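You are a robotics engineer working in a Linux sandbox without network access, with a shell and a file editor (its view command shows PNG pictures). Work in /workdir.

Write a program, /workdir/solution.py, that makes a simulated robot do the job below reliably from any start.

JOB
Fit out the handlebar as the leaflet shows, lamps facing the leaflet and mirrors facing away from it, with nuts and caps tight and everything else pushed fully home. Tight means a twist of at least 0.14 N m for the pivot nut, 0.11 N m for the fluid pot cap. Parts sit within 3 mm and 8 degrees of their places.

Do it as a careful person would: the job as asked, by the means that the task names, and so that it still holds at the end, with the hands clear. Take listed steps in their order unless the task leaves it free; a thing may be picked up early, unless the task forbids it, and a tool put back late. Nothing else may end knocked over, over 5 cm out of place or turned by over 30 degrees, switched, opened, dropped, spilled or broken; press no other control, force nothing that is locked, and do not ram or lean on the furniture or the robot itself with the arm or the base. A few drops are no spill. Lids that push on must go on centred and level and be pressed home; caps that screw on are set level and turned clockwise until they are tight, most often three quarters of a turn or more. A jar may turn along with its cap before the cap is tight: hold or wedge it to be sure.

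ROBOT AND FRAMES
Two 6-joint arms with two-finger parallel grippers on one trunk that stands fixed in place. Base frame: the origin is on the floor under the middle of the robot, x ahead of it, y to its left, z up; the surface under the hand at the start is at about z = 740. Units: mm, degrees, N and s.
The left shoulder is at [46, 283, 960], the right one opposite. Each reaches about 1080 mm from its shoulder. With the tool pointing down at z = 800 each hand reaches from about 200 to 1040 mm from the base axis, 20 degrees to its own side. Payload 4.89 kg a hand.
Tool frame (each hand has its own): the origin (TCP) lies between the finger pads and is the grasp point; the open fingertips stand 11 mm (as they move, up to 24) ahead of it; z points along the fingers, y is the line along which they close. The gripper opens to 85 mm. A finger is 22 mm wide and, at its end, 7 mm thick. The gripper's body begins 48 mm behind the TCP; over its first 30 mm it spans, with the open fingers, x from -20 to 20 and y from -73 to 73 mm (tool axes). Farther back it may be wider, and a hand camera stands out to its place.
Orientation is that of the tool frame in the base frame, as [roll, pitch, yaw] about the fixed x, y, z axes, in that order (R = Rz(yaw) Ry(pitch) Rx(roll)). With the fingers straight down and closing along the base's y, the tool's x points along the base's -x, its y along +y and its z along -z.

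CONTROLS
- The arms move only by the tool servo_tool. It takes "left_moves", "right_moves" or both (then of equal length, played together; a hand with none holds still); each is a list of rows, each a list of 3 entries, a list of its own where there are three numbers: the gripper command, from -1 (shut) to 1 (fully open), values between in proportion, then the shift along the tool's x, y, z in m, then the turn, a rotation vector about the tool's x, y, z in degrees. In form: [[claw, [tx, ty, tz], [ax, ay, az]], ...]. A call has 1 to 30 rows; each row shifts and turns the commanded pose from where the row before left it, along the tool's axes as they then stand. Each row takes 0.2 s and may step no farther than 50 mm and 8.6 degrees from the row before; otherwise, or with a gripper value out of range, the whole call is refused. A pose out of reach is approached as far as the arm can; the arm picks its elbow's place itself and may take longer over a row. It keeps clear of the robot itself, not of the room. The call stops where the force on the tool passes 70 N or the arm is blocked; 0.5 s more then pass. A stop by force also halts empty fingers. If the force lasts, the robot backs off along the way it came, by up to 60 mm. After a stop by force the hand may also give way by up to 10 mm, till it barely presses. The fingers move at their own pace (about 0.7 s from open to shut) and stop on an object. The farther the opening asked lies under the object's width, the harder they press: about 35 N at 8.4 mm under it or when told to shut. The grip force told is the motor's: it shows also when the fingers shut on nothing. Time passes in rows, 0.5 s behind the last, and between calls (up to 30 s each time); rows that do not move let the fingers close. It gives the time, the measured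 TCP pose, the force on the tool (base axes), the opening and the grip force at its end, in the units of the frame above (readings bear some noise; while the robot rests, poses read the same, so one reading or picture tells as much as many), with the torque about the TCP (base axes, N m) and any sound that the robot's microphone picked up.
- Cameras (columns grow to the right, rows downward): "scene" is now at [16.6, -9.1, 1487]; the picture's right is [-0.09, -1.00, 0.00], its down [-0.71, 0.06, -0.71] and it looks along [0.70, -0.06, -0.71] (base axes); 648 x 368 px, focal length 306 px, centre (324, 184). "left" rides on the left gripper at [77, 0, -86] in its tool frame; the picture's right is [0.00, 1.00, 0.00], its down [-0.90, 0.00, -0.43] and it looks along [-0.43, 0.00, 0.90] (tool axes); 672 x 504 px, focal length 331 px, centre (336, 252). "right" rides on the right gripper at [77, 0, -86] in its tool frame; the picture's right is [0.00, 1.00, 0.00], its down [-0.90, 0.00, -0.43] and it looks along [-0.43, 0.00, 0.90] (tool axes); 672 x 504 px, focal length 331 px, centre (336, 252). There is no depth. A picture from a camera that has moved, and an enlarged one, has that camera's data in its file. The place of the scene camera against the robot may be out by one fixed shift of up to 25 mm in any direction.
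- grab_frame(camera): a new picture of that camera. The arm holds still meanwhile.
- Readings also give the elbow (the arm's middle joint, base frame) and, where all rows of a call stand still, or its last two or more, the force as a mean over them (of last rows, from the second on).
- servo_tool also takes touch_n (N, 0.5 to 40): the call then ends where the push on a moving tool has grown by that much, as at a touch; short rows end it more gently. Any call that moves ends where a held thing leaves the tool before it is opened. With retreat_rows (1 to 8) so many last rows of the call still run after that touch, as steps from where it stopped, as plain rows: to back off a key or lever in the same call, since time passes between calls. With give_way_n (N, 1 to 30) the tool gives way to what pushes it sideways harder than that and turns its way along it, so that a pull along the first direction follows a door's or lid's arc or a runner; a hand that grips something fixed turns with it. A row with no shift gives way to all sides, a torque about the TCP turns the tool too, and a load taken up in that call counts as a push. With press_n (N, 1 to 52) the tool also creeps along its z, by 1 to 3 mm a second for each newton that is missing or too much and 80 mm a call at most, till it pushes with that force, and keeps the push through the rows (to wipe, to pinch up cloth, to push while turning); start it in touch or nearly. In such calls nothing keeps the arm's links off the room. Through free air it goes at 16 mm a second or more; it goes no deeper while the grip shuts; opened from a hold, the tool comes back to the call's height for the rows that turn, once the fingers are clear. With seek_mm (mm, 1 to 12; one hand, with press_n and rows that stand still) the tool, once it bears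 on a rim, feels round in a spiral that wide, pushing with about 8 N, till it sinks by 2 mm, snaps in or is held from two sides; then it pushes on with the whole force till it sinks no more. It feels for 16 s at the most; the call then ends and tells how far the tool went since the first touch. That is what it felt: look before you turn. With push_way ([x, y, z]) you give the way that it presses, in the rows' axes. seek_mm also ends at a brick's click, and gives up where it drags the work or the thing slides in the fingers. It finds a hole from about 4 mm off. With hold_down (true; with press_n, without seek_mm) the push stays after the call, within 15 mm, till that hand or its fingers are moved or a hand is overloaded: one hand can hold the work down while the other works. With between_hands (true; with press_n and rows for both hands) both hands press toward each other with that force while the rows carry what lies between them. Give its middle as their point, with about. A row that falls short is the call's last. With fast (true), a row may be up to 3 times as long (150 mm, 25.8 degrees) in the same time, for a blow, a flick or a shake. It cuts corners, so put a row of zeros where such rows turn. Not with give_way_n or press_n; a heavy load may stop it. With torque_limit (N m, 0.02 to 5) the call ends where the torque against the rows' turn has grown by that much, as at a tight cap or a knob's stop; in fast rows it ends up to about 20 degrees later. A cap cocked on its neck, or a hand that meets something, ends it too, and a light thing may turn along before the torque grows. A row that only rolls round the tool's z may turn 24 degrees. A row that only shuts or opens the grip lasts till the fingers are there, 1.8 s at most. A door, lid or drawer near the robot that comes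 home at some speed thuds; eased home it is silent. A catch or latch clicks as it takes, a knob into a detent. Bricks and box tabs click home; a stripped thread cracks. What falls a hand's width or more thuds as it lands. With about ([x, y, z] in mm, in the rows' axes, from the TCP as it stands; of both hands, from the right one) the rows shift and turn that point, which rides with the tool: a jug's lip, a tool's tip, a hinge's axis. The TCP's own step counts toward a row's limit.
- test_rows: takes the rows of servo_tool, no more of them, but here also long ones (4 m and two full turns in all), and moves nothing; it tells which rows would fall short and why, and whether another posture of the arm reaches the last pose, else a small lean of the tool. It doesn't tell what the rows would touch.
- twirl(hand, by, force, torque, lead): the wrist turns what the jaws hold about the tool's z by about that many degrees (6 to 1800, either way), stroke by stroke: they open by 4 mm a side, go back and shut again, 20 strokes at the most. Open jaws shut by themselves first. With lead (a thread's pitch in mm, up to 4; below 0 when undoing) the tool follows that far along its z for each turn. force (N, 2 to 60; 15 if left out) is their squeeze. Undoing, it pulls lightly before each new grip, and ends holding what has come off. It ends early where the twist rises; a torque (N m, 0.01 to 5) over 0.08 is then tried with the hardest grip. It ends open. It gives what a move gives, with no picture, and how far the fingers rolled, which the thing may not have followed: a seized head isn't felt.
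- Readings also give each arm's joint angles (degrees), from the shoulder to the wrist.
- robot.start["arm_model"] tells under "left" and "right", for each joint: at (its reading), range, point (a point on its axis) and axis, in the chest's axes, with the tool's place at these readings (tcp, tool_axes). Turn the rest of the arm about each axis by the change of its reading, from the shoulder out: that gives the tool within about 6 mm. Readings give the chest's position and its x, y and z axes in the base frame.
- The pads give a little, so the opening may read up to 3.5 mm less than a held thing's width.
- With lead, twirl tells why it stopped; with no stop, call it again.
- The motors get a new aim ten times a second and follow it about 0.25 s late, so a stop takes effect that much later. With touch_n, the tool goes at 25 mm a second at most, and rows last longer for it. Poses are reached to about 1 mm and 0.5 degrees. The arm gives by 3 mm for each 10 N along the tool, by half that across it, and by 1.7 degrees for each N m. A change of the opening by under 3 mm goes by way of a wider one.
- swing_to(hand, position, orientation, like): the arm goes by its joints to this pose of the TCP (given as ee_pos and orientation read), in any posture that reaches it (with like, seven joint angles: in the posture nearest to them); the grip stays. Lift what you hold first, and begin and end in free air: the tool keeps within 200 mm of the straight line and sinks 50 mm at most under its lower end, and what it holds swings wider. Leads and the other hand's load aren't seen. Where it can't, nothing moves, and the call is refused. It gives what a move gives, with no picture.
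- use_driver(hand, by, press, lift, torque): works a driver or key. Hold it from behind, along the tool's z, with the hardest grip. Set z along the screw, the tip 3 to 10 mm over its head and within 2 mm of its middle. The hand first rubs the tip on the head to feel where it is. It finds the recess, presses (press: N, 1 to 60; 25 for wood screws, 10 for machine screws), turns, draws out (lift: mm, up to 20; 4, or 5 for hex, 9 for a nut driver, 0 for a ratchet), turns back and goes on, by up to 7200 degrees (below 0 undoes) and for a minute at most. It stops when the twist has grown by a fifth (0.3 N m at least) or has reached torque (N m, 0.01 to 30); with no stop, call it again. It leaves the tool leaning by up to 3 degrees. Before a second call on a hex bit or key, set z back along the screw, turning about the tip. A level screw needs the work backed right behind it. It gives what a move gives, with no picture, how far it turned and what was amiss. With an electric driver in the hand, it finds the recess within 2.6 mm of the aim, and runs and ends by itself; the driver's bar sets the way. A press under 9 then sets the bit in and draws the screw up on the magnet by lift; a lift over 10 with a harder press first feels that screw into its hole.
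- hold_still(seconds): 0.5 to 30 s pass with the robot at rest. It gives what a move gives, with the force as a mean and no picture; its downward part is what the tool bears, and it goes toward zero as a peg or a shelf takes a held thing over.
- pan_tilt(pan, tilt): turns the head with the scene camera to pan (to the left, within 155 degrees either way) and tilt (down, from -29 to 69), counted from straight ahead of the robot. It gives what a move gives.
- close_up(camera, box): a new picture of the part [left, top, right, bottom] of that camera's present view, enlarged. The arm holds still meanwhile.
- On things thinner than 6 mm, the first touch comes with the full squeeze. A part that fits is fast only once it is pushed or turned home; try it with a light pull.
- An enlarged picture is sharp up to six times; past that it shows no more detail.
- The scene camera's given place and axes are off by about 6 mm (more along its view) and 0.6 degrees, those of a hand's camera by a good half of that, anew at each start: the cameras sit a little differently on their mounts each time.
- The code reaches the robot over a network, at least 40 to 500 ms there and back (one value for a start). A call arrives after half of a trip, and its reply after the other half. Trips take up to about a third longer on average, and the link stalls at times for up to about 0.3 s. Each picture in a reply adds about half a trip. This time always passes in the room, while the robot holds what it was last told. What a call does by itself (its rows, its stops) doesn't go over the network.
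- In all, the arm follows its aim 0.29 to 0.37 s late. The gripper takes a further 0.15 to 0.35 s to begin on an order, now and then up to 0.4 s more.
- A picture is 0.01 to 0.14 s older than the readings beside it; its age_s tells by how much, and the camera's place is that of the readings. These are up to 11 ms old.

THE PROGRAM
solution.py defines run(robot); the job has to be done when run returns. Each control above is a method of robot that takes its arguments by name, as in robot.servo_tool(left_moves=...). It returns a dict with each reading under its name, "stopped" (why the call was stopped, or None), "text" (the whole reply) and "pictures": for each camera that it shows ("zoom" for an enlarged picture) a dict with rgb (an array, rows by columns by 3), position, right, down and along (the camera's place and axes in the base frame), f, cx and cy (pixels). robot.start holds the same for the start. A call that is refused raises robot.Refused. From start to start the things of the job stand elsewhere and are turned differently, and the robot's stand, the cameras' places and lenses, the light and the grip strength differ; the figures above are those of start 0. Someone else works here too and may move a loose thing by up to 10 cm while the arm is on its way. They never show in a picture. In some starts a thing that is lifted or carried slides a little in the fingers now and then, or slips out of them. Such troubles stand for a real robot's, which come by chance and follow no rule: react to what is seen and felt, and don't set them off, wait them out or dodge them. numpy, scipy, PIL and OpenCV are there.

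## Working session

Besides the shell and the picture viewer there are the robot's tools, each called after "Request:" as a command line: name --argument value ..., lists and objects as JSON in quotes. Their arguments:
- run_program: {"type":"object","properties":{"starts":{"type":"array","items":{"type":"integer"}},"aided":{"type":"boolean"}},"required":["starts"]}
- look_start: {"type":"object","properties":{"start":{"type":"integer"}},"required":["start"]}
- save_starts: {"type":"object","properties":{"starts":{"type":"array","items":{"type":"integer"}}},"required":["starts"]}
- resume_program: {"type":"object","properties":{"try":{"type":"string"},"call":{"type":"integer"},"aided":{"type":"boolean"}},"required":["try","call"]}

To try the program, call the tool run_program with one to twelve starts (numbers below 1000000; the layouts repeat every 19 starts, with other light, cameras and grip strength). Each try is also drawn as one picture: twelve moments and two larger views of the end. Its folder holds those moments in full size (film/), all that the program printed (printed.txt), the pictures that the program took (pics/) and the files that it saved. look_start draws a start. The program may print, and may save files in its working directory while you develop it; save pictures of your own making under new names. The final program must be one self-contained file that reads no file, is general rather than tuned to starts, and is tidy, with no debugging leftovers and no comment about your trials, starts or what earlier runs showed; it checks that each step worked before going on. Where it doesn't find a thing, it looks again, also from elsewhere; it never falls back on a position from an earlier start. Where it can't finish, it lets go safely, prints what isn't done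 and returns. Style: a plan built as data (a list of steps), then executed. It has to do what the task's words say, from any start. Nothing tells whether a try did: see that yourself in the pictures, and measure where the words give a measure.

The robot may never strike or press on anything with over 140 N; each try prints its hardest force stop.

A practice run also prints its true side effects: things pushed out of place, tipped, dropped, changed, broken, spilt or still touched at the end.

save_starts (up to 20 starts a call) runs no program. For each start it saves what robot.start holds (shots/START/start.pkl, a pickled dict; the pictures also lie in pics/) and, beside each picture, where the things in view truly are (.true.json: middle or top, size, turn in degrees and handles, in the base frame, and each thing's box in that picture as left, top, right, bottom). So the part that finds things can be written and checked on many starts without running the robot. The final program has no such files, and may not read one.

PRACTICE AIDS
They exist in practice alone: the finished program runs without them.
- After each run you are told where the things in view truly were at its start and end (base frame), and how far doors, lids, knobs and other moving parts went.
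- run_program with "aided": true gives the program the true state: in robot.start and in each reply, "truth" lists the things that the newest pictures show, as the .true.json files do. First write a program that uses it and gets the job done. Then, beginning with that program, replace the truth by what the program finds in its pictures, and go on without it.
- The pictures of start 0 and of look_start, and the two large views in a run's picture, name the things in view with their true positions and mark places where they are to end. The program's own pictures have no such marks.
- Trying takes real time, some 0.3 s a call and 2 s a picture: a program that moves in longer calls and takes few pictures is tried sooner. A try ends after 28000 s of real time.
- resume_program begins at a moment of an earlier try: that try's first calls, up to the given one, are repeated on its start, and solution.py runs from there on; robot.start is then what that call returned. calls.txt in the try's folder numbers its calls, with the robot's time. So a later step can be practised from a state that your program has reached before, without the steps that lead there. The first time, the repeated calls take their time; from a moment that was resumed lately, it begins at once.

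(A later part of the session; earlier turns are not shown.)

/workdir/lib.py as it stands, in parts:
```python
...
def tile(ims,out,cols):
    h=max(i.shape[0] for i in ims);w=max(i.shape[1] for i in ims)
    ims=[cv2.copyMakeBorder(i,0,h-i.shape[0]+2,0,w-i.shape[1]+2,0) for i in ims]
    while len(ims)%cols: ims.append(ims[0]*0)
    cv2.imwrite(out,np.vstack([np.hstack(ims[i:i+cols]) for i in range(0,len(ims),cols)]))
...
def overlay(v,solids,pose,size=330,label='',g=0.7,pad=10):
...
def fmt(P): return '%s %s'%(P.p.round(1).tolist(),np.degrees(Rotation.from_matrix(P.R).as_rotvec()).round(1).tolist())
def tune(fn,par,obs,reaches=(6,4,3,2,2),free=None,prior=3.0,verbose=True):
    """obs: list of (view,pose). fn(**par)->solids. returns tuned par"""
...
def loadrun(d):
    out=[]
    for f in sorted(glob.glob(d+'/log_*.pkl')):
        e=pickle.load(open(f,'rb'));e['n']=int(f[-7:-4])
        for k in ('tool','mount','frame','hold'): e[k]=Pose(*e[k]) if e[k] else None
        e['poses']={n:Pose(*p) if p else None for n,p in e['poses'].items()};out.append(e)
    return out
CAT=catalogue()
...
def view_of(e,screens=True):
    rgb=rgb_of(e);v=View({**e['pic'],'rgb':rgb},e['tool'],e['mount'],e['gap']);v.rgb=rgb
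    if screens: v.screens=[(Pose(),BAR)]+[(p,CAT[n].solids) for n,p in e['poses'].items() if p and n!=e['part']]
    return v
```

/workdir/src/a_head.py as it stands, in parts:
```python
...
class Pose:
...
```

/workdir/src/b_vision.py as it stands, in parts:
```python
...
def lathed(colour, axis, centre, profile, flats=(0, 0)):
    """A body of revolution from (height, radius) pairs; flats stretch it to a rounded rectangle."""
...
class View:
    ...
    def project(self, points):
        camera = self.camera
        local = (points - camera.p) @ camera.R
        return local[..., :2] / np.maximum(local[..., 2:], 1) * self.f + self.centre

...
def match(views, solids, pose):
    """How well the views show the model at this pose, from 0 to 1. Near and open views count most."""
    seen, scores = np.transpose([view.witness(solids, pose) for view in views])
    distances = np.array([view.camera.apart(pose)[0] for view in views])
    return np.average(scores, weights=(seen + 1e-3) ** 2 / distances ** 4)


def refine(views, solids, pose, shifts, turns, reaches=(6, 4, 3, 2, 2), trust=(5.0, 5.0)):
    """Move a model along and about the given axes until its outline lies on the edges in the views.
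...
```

View /workdir/runs/016_start29/film.png

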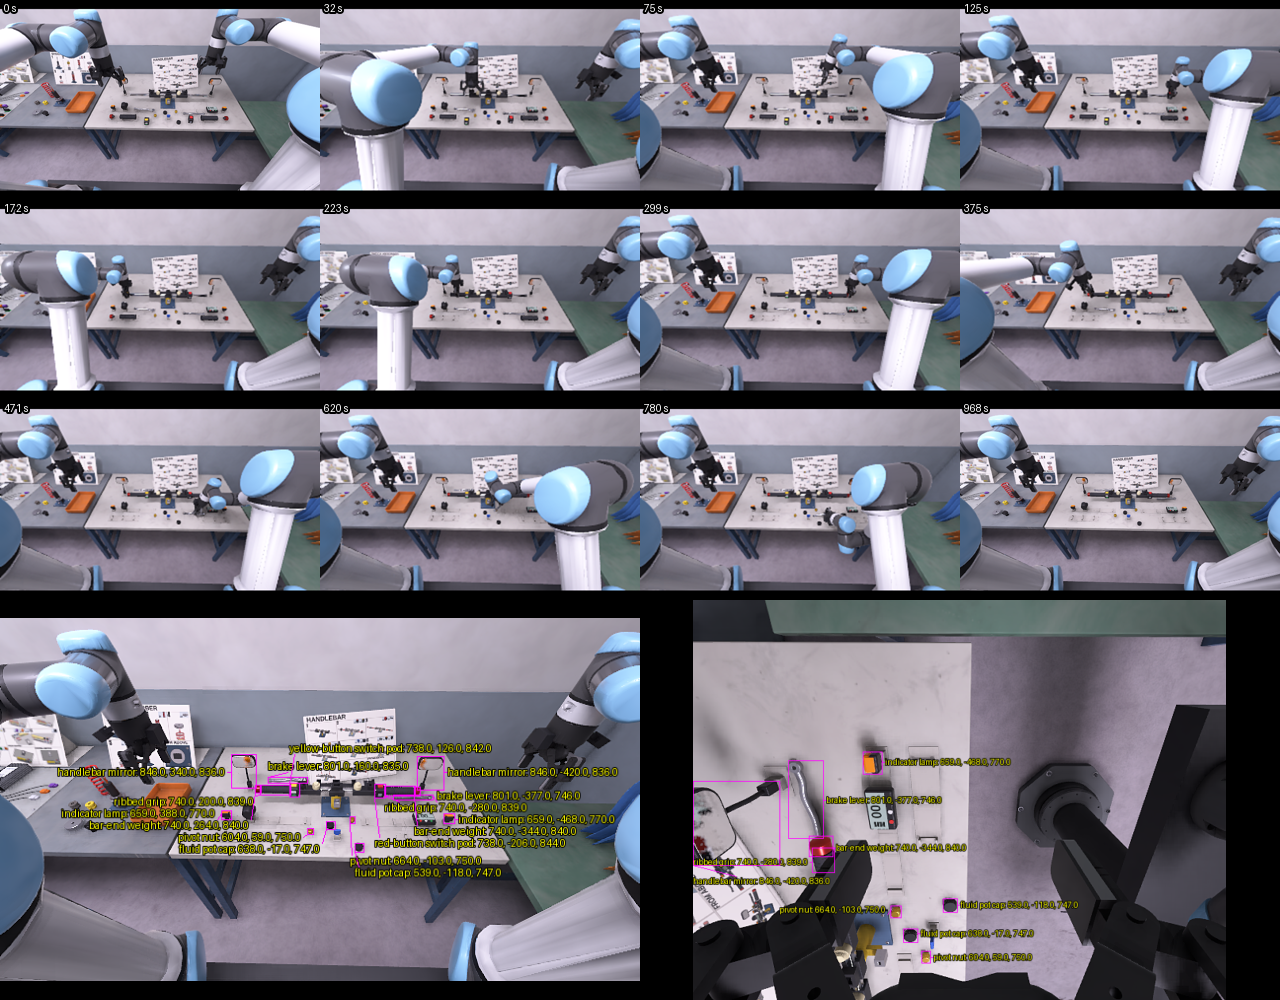

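```bash
cd /workdir && cat t_grasp.py; cat shots/12/pics/*scene*.true.json | head -c 1500; ls shots/12/pics; cat cache11.py
```

```text
from lib import *
import time,json,glob,sys
def truth_parts(st):
    parts=catalogue();T=[]
    for f in glob.glob(f'shots/{st}/pics/*.true.json'):
        for t in json.load(open(f))['things']:
            if not any(t['name']==u['name'] and t['centre']==u['centre'] for u in T): T.append(t)
    B=np.array([740,-40,840.])
    fixed={'key':(580,-40),'display':(658,-378),'headlamp':(658,298),'left indicator':(658,388),'right indicator':(658,-468),'left mirror':(844.6,340),'right mirror':(844.6,-420),
      'left grip':(579,258),'right grip':(579,-338),'left weight':(580,370.5),'right weight':(580,-450.6),'left lever':(656,76),'right lever':(651.7,-155.5)}
    for n,(x,y) in fixed.items(): parts[n].pose=Pose(np.array([x,y,740+parts[n].height])-B)
    for key,nm in (('nut','pivot nut'),('cap','fluid pot cap')):
        c=sorted([t['centre'] for t in T if t['name']==nm],key=lambda c:c[1])
        for w,cc in zip(('right','left'),c): parts[f'{w} {key}'].pose=Pose(np.array([cc[0],cc[1],740])-B)
    for w,nm,off in (('left','yellow-button switch pod',180),('right','red-button switch pod',0)):
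        for t in T:
            if t['name']==nm: parts[w+' switch pod'].pose=Pose(np.array([t['centre'][0]+2,t['centre'][1],762])-B,turn(Z,t['yaw']+off))
    return parts
ORDER=['right switch pod','left switch pod','left grip','right grip','right weight','left weight','left lever','right lever','right nut','left nut','key','left cap','right cap','display','right indicator','left indicator','headlamp','left mirror','right mirror']
if __name__=='__main__':
  for st in map(int,sys.argv[1:]):
    parts=truth_parts(st);print('start',st)
    for n in ORDER:
        p=parts[n]
        if p.pose is None: print(n,'unknown');continue
        th=[(Pose(),BAR)]+[(q.pose,q.solids) for q in parts.values() if q is not p and q.pose is not None]
        t=time.time();g=choose_grasp(p,th);tool=p.pose@g.tool
        g0=min(p.grasps,key=lambda g:g.cost);t0=p.home@g0.tool
        r=room(gripper_at(approach(tool),g.width+SPARE),th,15)
        if st==0 or g.cost>0 or r<6 or abs(twist(tool.R)-90*p.side)>35 and 'mirror' not in n:
            print('%-17s cost %3.0f tilt %2.0f twist %4.0f room %.1f fit %s home room %.1f own %.1f rests %d  %.1fs'%(n,g.cost,tilt(tool.R),twist(tool.R),r,can_fit(p,g,th),room(gripper_at(approach(t0),g0.width+LET_GO),th,15),room(gripper_at(approach(t0),g0.width+LET_GO),[(p.home,p.solids)],15),len(p.rests),time.time()-t))
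        p.pose=p.home
{"time_s": 0.0, "things": [{"name": "ribbed grip", "centre": [579.0, 258.0, 764.0], "size": [40.0, 40.0, 116.0], "yaw": 180.0, "tilt": 90, "foot_top_z": [742.0, 785.0], "box": [201, 218, 241, 233]}, {"name": "brake lever", "centre": [659.0, 146.0, 755.0], "size": [166.0, 32.0, 12.0], "yaw": 89.0, "tilt": 180, "foot_top_z": [749.0, 761.0], "box": [234, 202, 283, 209]}, {"name": "ribbed grip", "centre": [579.0, -338.0, 764.0], "size": [40.0, 40.0, 116.0], "yaw": 0.0, "tilt": 90, "foot_top_z": [742.0, 785.0], "box": [382, 204, 419, 218]}, {"name": "brake lever", "centre": [648.0, -226.0, 755.0], "size": [166.0, 32.0, 12.0], "yaw": -97.0, "tilt": 0, "foot_top_z": [749.0, 761.0], "box": [340, 195, 387, 204]}, {"name": "bar-end weight", "centre": [580.0, 376.0, 764.0], "size": [32.0, 32.0, 33.0], "yaw": -180.0, "tilt": 93, "foot_top_z": [747.0, 781.0], "box": [176, 224, 189, 235]}, {"name": "yellow-button switch pod", "centre": [556.0, 141.0, 764.0], "size": [48.0, 48.0, 32.0], "yaw": 167.0, "tilt": 90, "foot_top_z": [740.0, 788.0], "box": [251, 219, 265, 237]}, {"name": "bar-end weight", "centre": [580.0, -456.0, 764.0], "size": [32.0, 32.0, 33.0], "yaw": 0.0, "tilt": 93, "foot_top_z": [747.0, 781.0], "box": [428, 202, 440, 212]}, {"name": "red-button switch pod", "centre": [571.0, -196.0, 766.0], "size": [47.0, 52.0, 32.0], "yaw": 0.0, "tilt": 90, "foot_top_z": [740.0, 792.0], "box": [354, 207, 367, 224]}, {"name": "handlebar mirror", "centre": [846.0, 340.0, 836.0], "size": [96.000_left.json
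000_left.png
000_left.true.json
000_right.json
000_right.png
000_right.true.json
000_scene.json
000_scene.png
000_scene.true.json
from lib import *
def views11(st,hand):
    import os
    f='data/cal11.pkl';C=pickle.load(open(f,'rb')) if os.path.exists(f) else {}
    L=[e for e in loadlog(f'runs/011_start{st}') if e['hand']==hand];vs=[mkview(e,HAND_CAMERA,Pose((740,-40,840))) for e in L]
    if (st,hand) not in C:
        m,bar=calibrate(vs[2:6],BAR,Pose());C[st,hand]=(m.p,m.R,bar.p,bar.R);pickle.dump(C,open(f,'wb'))
    m,bar=Pose(*C[st,hand][:2]),Pose(*C[st,hand][2:])
    for v in vs: v.mount=m;v.tool=bar.inverse()@v.tool;v.screens=[(Pose(),BAR)]
    return vs
```

```bash
cd /workdir && cat > t_leaf.py <<'E'
from lib import *
ims=[]
for d in ('016_start27','016_start29'):
  L=loadrun('runs/'+d)
  for n in (4,8):
    e=L[n-1];v=view_of(e);v.mount=L[20]['mount'] if L[20]['hand']=='left' else L[21]['mount'];im=v.rgb[:,:,::-1].copy()
    for x in range(100,401,50):
        q=v.project(np.array([[x,y,-100] for y in range(-300,301,10)]))
        for u in q: cv2.circle(im,tuple(int(a) for a in u),1,(0,0,255),-1)
        cv2.putText(im,str(x),tuple(int(a) for a in q[8]),0,.35,(255,0,0))
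    ims.append(im)
tile(ims,'pics/leaf.png',2)
E
python3 t_leaf.py
```

```text
(no output)
```

View /workdir/pics/leaf.png

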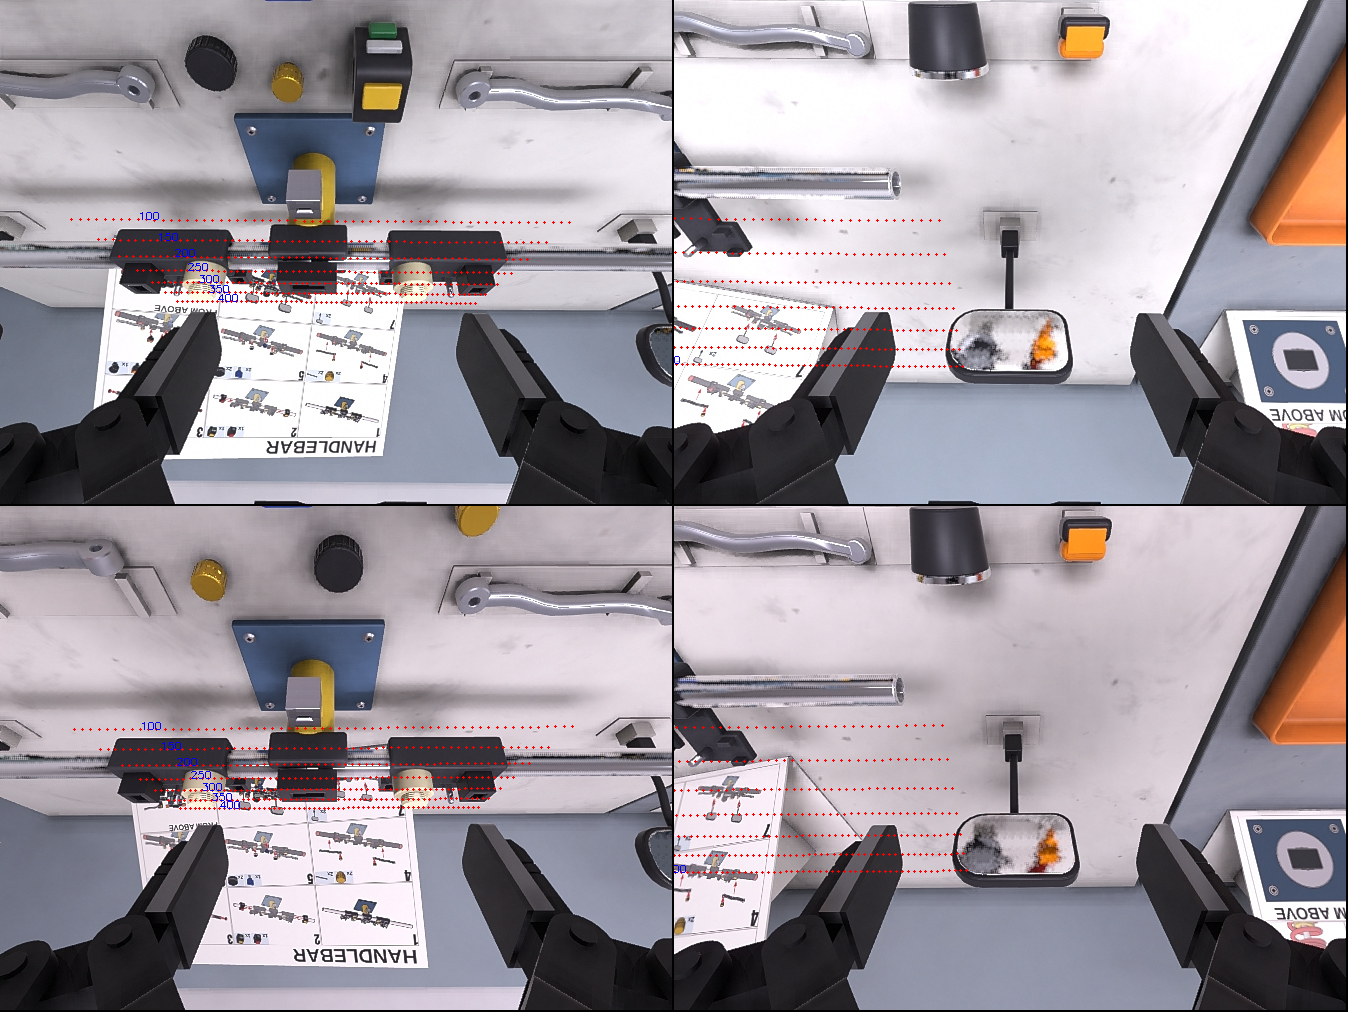

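```bash
cd /workdir && cat > t_home.py <<'E'
from lib import *
import sys
ims=[]
for d in sys.argv[1:]:
    for a in loadrun(d):
        if a['tag']=='let_go':
            part=CAT[a['part']];v=view_of(a);S=part.solids
            if (v.tool.p-part.home.p)[2]<0: continue
            out=[]
            for fake in (0,3):
                home=part.home+part.way*fake
                g=[refine([v],S,home-part.way*s,[4*part.way,*np.eye(3)],[3*X,3*Z] if 'lever' in part.name else [],(4,3,2),(0.5,1)) for s in (0,4,8)]
                sc=[match([v],S,p) for p in g];k=int(np.argmax(np.array(sc)-0.03*np.arange(3)))
                out.append('%s m %.2f %.2f k%d short %.1f'%(fmt(Pose(g[k].p-home.p,g[k].R)),match([v],S,home),sc[k],k,(home.p-g[k].p)@part.way))
                if not fake and d==sys.argv[1]: ims.append(overlay(v,S,g[k],300,a['part'],pad=25))
            print(d[-2:],a['n'],'%-17s'%a['part'],out[0],'|',out[1].split(' m ')[1])
tile(ims,'pics/home.png',5)
E
timeout 550 python3 t_home.py runs/016_start27 runs/016_start20 runs/016_start29
```

```text
27 19 right switch pod  [-0.2, 0.0, -0.2] [0.0, 0.0, 0.0] m 0.68 0.71 k0 short -0.0 | 0.40 0.71 k0 short 2.9
27 23 left switch pod   [0.1, -0.2, -0.1] [0.0, 0.0, 0.0] m 0.75 0.74 k0 short -0.2 | 0.45 0.74 k0 short 2.7
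27 27 left grip         [0.1, -0.0, -0.1] [0.0, 0.0, 0.0] m 0.86 0.87 k0 short -0.0 | 0.83 0.87 k1 short 3.0
27 31 right grip        [-0.6, 0.0, -0.1] [0.0, 0.0, 0.0] m 0.77 0.89 k0 short -0.0 | 0.65 0.90 k1 short 3.0
27 35 right weight      [-0.6, -1.8, -0.1] [0.0, 0.0, 0.0] m 0.42 0.68 k0 short 1.8 | 0.26 0.70 k0 short 1.8
27 39 left weight       [-0.1, 1.8, -0.1] [0.0, 0.0, 0.0] m 0.60 0.75 k0 short 1.8 | 0.43 0.81 k0 short 2.5
27 43 left lever        [1.0, -0.5, 0.8] [2.2, -0.0, 0.1] m 0.33 0.84 k0 short 0.8 | 0.24 0.86 k0 short 1.9
27 47 right lever       [0.8, 0.5, 0.4] [-0.7, -0.0, 0.5] m 0.32 0.90 k0 short 0.4 | 0.25 0.89 k0 short 0.9
27 51 right nut         [-0.0, -0.4, -0.2] [0.0, 0.0, 0.0] m 0.84 0.93 k0 short -0.2 | 0.75 0.94 k1 short 3.2
27 55 left nut          [0.1, -0.1, 0.6] [0.0, 0.0, 0.0] m 0.93 0.95 k0 short 0.6 | 0.67 0.95 k0 short 2.2
27 59 key               [0.1, -0.0, -0.1] [0.0, 0.0, 0.0] m 0.99 0.99 k0 short -0.1 | 0.91 1.00 k1 short 3.6
27 63 left cap          [0.2, -0.2, 0.5] [0.0, 0.0, 0.0] m 0.85 0.86 k0 short 0.5 | 0.57 0.88 k0 short 2.2
27 67 right cap         [-0.0, -0.3, 0.3] [0.0, 0.0, 0.0] m 0.73 0.76 k0 short 0.3 | 0.54 0.76 k0 short 2.1
27 71 display           [0.3, 0.6, -0.1] [0.0, 0.0, 0.0] m 0.89 0.94 k0 short -0.1 | 0.69 0.94 k0 short 2.7
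27 75 right indicator   [-0.4, 0.0, 0.3] [0.0, 0.0, 0.0] m 0.54 0.55 k0 short 0.3 | 0.41 0.56 k0 short 2.1
27 79 left indicator    [-0.3, -0.1, 0.3] [0.0, 0.0, 0.0] m 0.75 0.77 k0 short 0.3 | 0.57 0.76 k0 short 2.3
27 83 headlamp          [0.2, 0.0, -0.6] [0.0, 0.0, 0.0] m 0.66 0.69 k0 short -0.6 | 0.57 0.68 k0 short 1.5
27 87 left mirror       [-0.0, 0.0, 0.0] [0.0, 0.0, 0.0] m 0.90 0.90 k0 short 0.0 | 0.79 0.90 k0 short 3.0
27 91 right mirror      [-0.0, -0.2, 0.1] [0.0, 0.0, 0.0] m 0.87 0.89 k0 short 0.1 | 0.77 0.89 k1 short 3.1
20 24 right switch pod  [0.4, 0.2, -0.1] [0.0, 0.0, 0.0] m 0.71 0.71 k0 short -0.2 | 0.43 0.72 k0 short 2.8
20 28 left switch pod   [0.2, -0.5, -0.1] [0.0, 0.0, 0.0] m 0.71 0.72 k0 short -0.5 | 0.45 0.72 k0 short 2.4
20 32 left grip         [0.3, -0.5, -0.2] [0.0, 0.0, 0.0] m 0.82 0.87 k0 short -0.5 | 0.80 0.87 k0 short 2.4
20 36 right grip        [0.5, -0.2, -0.1] [0.0, 0.0, 0.0] m 0.80 0.82 k0 short 0.2 | 0.76 0.84 k0 short -0.6
20 40 right weight      [0.2, -1.5, -0.1] [0.0, 0.0, 0.0] m 0.57 0.73 k0 short 1.5 | 0.39 0.78 k0 short 1.9
20 44 left weight       [-0.0, 1.8, -0.1] [0.0, 0.0, 0.0] m 0.60 0.70 k0 short 1.8 | 0.39 0.83 k0 short 2.4
20 48 left lever        [0.9, -0.4, 0.6] [1.9, -0.0, 0.7] m 0.65 0.85 k0 short 0.6 | 0.60 0.85 k0 short 1.4
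20 52 right lever       [0.9, 0.5, 0.5] [-0.9, -0.0, 0.3] m 0.27 0.76 k0 short 0.5 | 0.18 0.77 k0 short 1.7
20 56 right nut         [0.0, 0.2, 0.7] [0.0, 0.0, 0.0] m 0.81 0.90 k0 short 0.7 | 0.49 0.90 k0 short 2.5
20 60 left nut          [0.0, 0.0, 0.0] [0.0, 0.0, 0.0] m 0.91 0.91 k0 short 0.0 | 0.70 0.91 k0 short 1.7
20 64 key               [0.1, -0.1, 0.5] [0.0, 0.0, 0.0] m 0.98 0.99 k0 short 0.5 | 0.86 0.99 k1 short 4.0
20 68 left cap          [0.1, -0.2, 0.1] [0.0, 0.0, 0.0] m 0.80 0.80 k0 short 0.1 | 0.55 0.79 k0 short 2.1
20 72 right cap         [0.3, 0.0, 0.6] [0.0, 0.0, 0.0] m 0.70 0.73 k0 short 0.6 | 0.40 0.74 k0 short 2.5
20 76 display           [-0.3, 0.7, -0.0] [0.0, 0.0, 0.0] m 0.85 0.92 k0 short -0.0 | 0.66 0.93 k0 short 2.7
20 80 right indicator   [-0.1, 0.1, 0.6] [0.0, 0.0, 0.0] m 0.53 0.52 k0 short 0.6 | 0.40 0.51 k0 short 2.2
20 84 left indicator    [0.1, -0.0, 0.1] [0.0, 0.0, 0.0] m 0.64 0.66 k0 short 0.1 | 0.48 0.67 k0 short 2.2
20 88 headlamp          [0.2, 0.1, -0.5] [0.0, 0.0, 0.0] m 0.62 0.64 k0 short -0.5 | 0.52 0.64 k0 short 1.8
20 92 left mirror       [-0.1, 0.1, 0.2] [0.0, 0.0, 0.0] m 0.92 0.92 k0 short 0.2 | 0.82 0.92 k1 short 3.2
20 96 right mirror      [-0.1, -0.0, 0.2] [0.0, 0.0, 0.0] m 0.91 0.91 k0 short 0.2 | 0.80 0.91 k1 short 3.2
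29 19 right switch pod  [0.1, -0.0, -0.2] [0.0, 0.0, 0.0] m 0.72 0.73 k0 short 0.0 | 0.44 0.73 k0 short 3.0
29 23 left switch pod   [0.0, -0.6, -0.1] [0.0, 0.0, 0.0] m 0.72 0.76 k0 short -0.6 | 0.47 0.75 k0 short 2.3
29 27 left grip         [0.4, -0.4, -0.1] [0.0, 0.0, 0.0] m 0.82 0.87 k0 short -0.4 | 0.80 0.87 k0 short 2.6
29 31 right grip        [0.1, 0.1, -0.2] [0.0, 0.0, 0.0] m 0.88 0.90 k0 short -0.1 | 0.82 0.90 k1 short 2.9
29 35 right weight      [0.2, -1.8, -0.1] [0.0, 0.0, 0.0] m 0.54 0.69 k0 short 1.8 | 0.35 0.78 k0 short 2.1
29 39 left weight       [0.1, 1.7, -0.1] [0.0, 0.0, 0.0] m 0.58 0.72 k0 short 1.7 | 0.45 0.80 k0 short 1.8
29 48 left lever        [1.0, -0.6, 1.0] [2.2, -0.0, -0.0] m 0.29 0.85 k0 short 1.0 | 0.20 0.86 k0 short 2.3
29 65 right lever       [0.0, 0.0, 4.0] [2.0, -0.0, -0.1] m 0.29 0.24 k1 short 4.0 | 0.00 0.12 k1 short 3.8
```

View /workdir/pics/home.png

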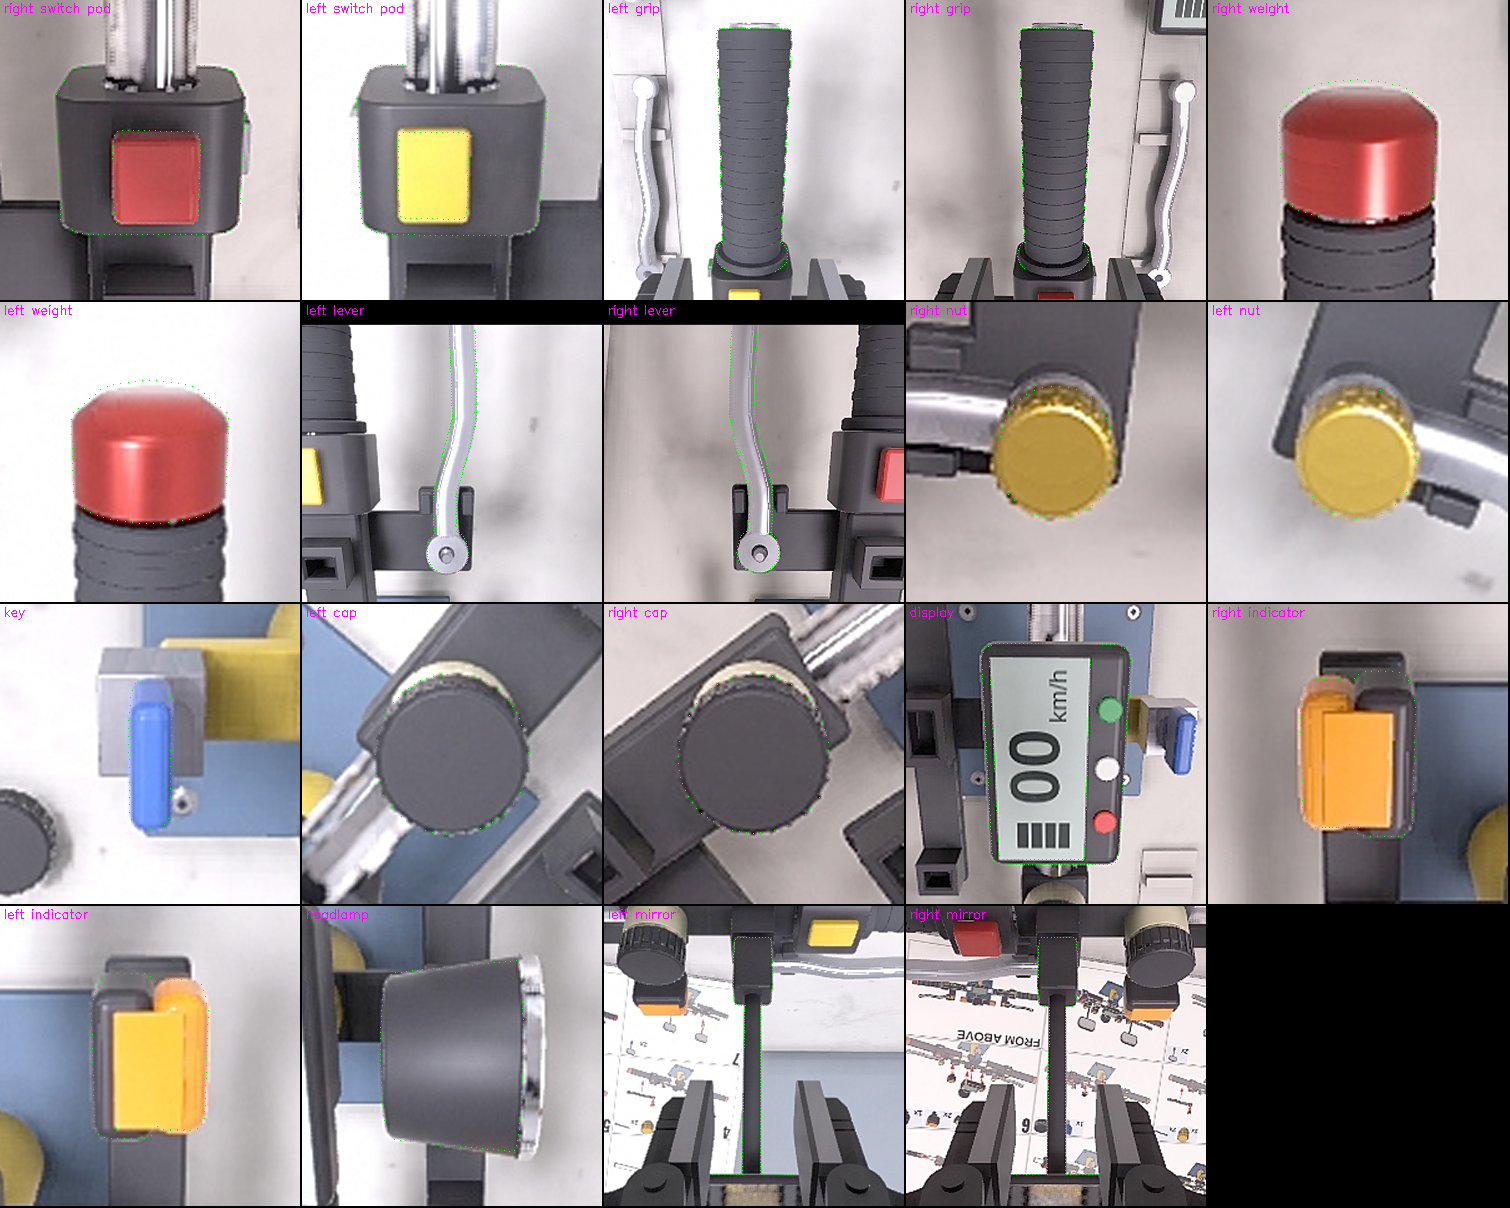

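```bash
cd /workdir && cat > t_w.py <<'E'
from lib import *
def W(side):
    def fn(a,b,c,d,r,r1,r2): 
        return [lathed("red", side * Y, (0, 0, 0), [(a, r-.5), (a+1, r), (b, r), (c, r1), (d, r2)]),lathed("black", side * Y, (0, 0, 0), [(2, 7.8), (-9.5, 7.8), (-10.5, 6.8)])]
    return fn
par=dict(a=2,b=17.2,c=21.3,d=22.3,r=15.9,r1=10.6,r2=6.6)
for side,w in ((1,'left'),(-1,'right')):
    obs=[]
    for d in ('27','20','29'):
        for a in loadrun('runs/016_start'+d):
            if a['part']==w+' weight' and a['tag']=='let_go': obs.append((view_of(a),CAT[a['part']].home))
    p=tune(W(side),par,obs,(4,3,2,2))
    S=W(side)(**p)
    for d in ('27','20','29'):
        for a in loadrun('runs/016_start'+d):
            if a['part']==w+' weight' and a['tag']!='let_go':
                v=view_of(a);P=a['poses'][a['part']] if a['tag']=='sight' else a['tool']@a['hold']
                Q=refine([v],S,P,[X,Y,Z],[X],(4,3,2,2),(2,4));print(a['tag'],fmt(Pose(Q.p-P.p,Q.R@P.R.T)),'%.2f %.2f'%(match([v],S,P),match([v],S,Q)))
E
timeout 300 python3 t_w.py
```

```text
{'a': 1.7, 'b': 18.2, 'c': 20.5, 'd': 22.3, 'r': 15.5, 'r1': 13.1, 'r2': 6.6} med 0.35 weak ['d', 'r1', 'r2']
sight [-0.1, 0.0, -0.1] [-2.7, 0.0, 0.0] 0.87 0.91
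pick_up [-0.1, 0.3, 0.2] [0.5, 0.0, 0.0] 0.97 0.97
check_hold [-0.1, 0.1, -0.0] [0.7, -0.0, -0.0] 0.95 0.93
sight [-0.1, -0.1, -0.3] [-2.1, -0.0, -0.0] 0.91 0.94
pick_up [-0.1, 0.1, 0.4] [0.5, 0.0, -0.0] 0.91 0.95
check_hold [-0.1, -0.4, -0.2] [0.9, 0.0, -0.0] 0.83 0.90
sight [-0.3, -0.5, 0.1] [-2.5, 0.0, 0.0] 0.86 0.92
pick_up [0.0, 0.4, 0.7] [-0.7, 0.0, 0.0] 0.93 0.94
check_hold [0.1, -0.1, 1.0] [-0.5, -0.0, -0.0] 0.54 0.89
{'a': 2.0, 'b': 18.4, 'c': 20.4, 'd': 22.3, 'r': 15.8, 'r1': 12.4, 'r2': 6.6} med 0.8 weak ['b', 'd', 'r1', 'r2']
sight [-0.1, 0.3, -0.6] [2.5, 0.0, -0.0] 0.88 0.92
pick_up [0.2, -0.8, 0.2] [0.8, 0.0, -0.0] 0.64 0.89
check_hold [0.1, -0.8, -0.2] [-0.5, 0.0, 0.0] 0.55 0.82
sight [0.2, 0.2, -0.6] [1.7, -0.0, 0.0] 0.85 0.89
pick_up [-0.2, -0.4, 0.2] [-0.5, 0.0, 0.0] 0.83 0.90
check_hold [-0.2, -0.1, -0.5] [-1.8, 0.0, 0.0] 0.62 0.71
sight [0.1, 0.5, -0.7] [2.0, -0.0, 0.0] 0.86 0.90
pick_up [0.1, -0.5, 0.1] [0.5, -0.0, -0.0] 0.81 0.89
check_hold [0.0, -0.4, -0.5] [-1.4, 0.0, 0.0] 0.60 0.71
```

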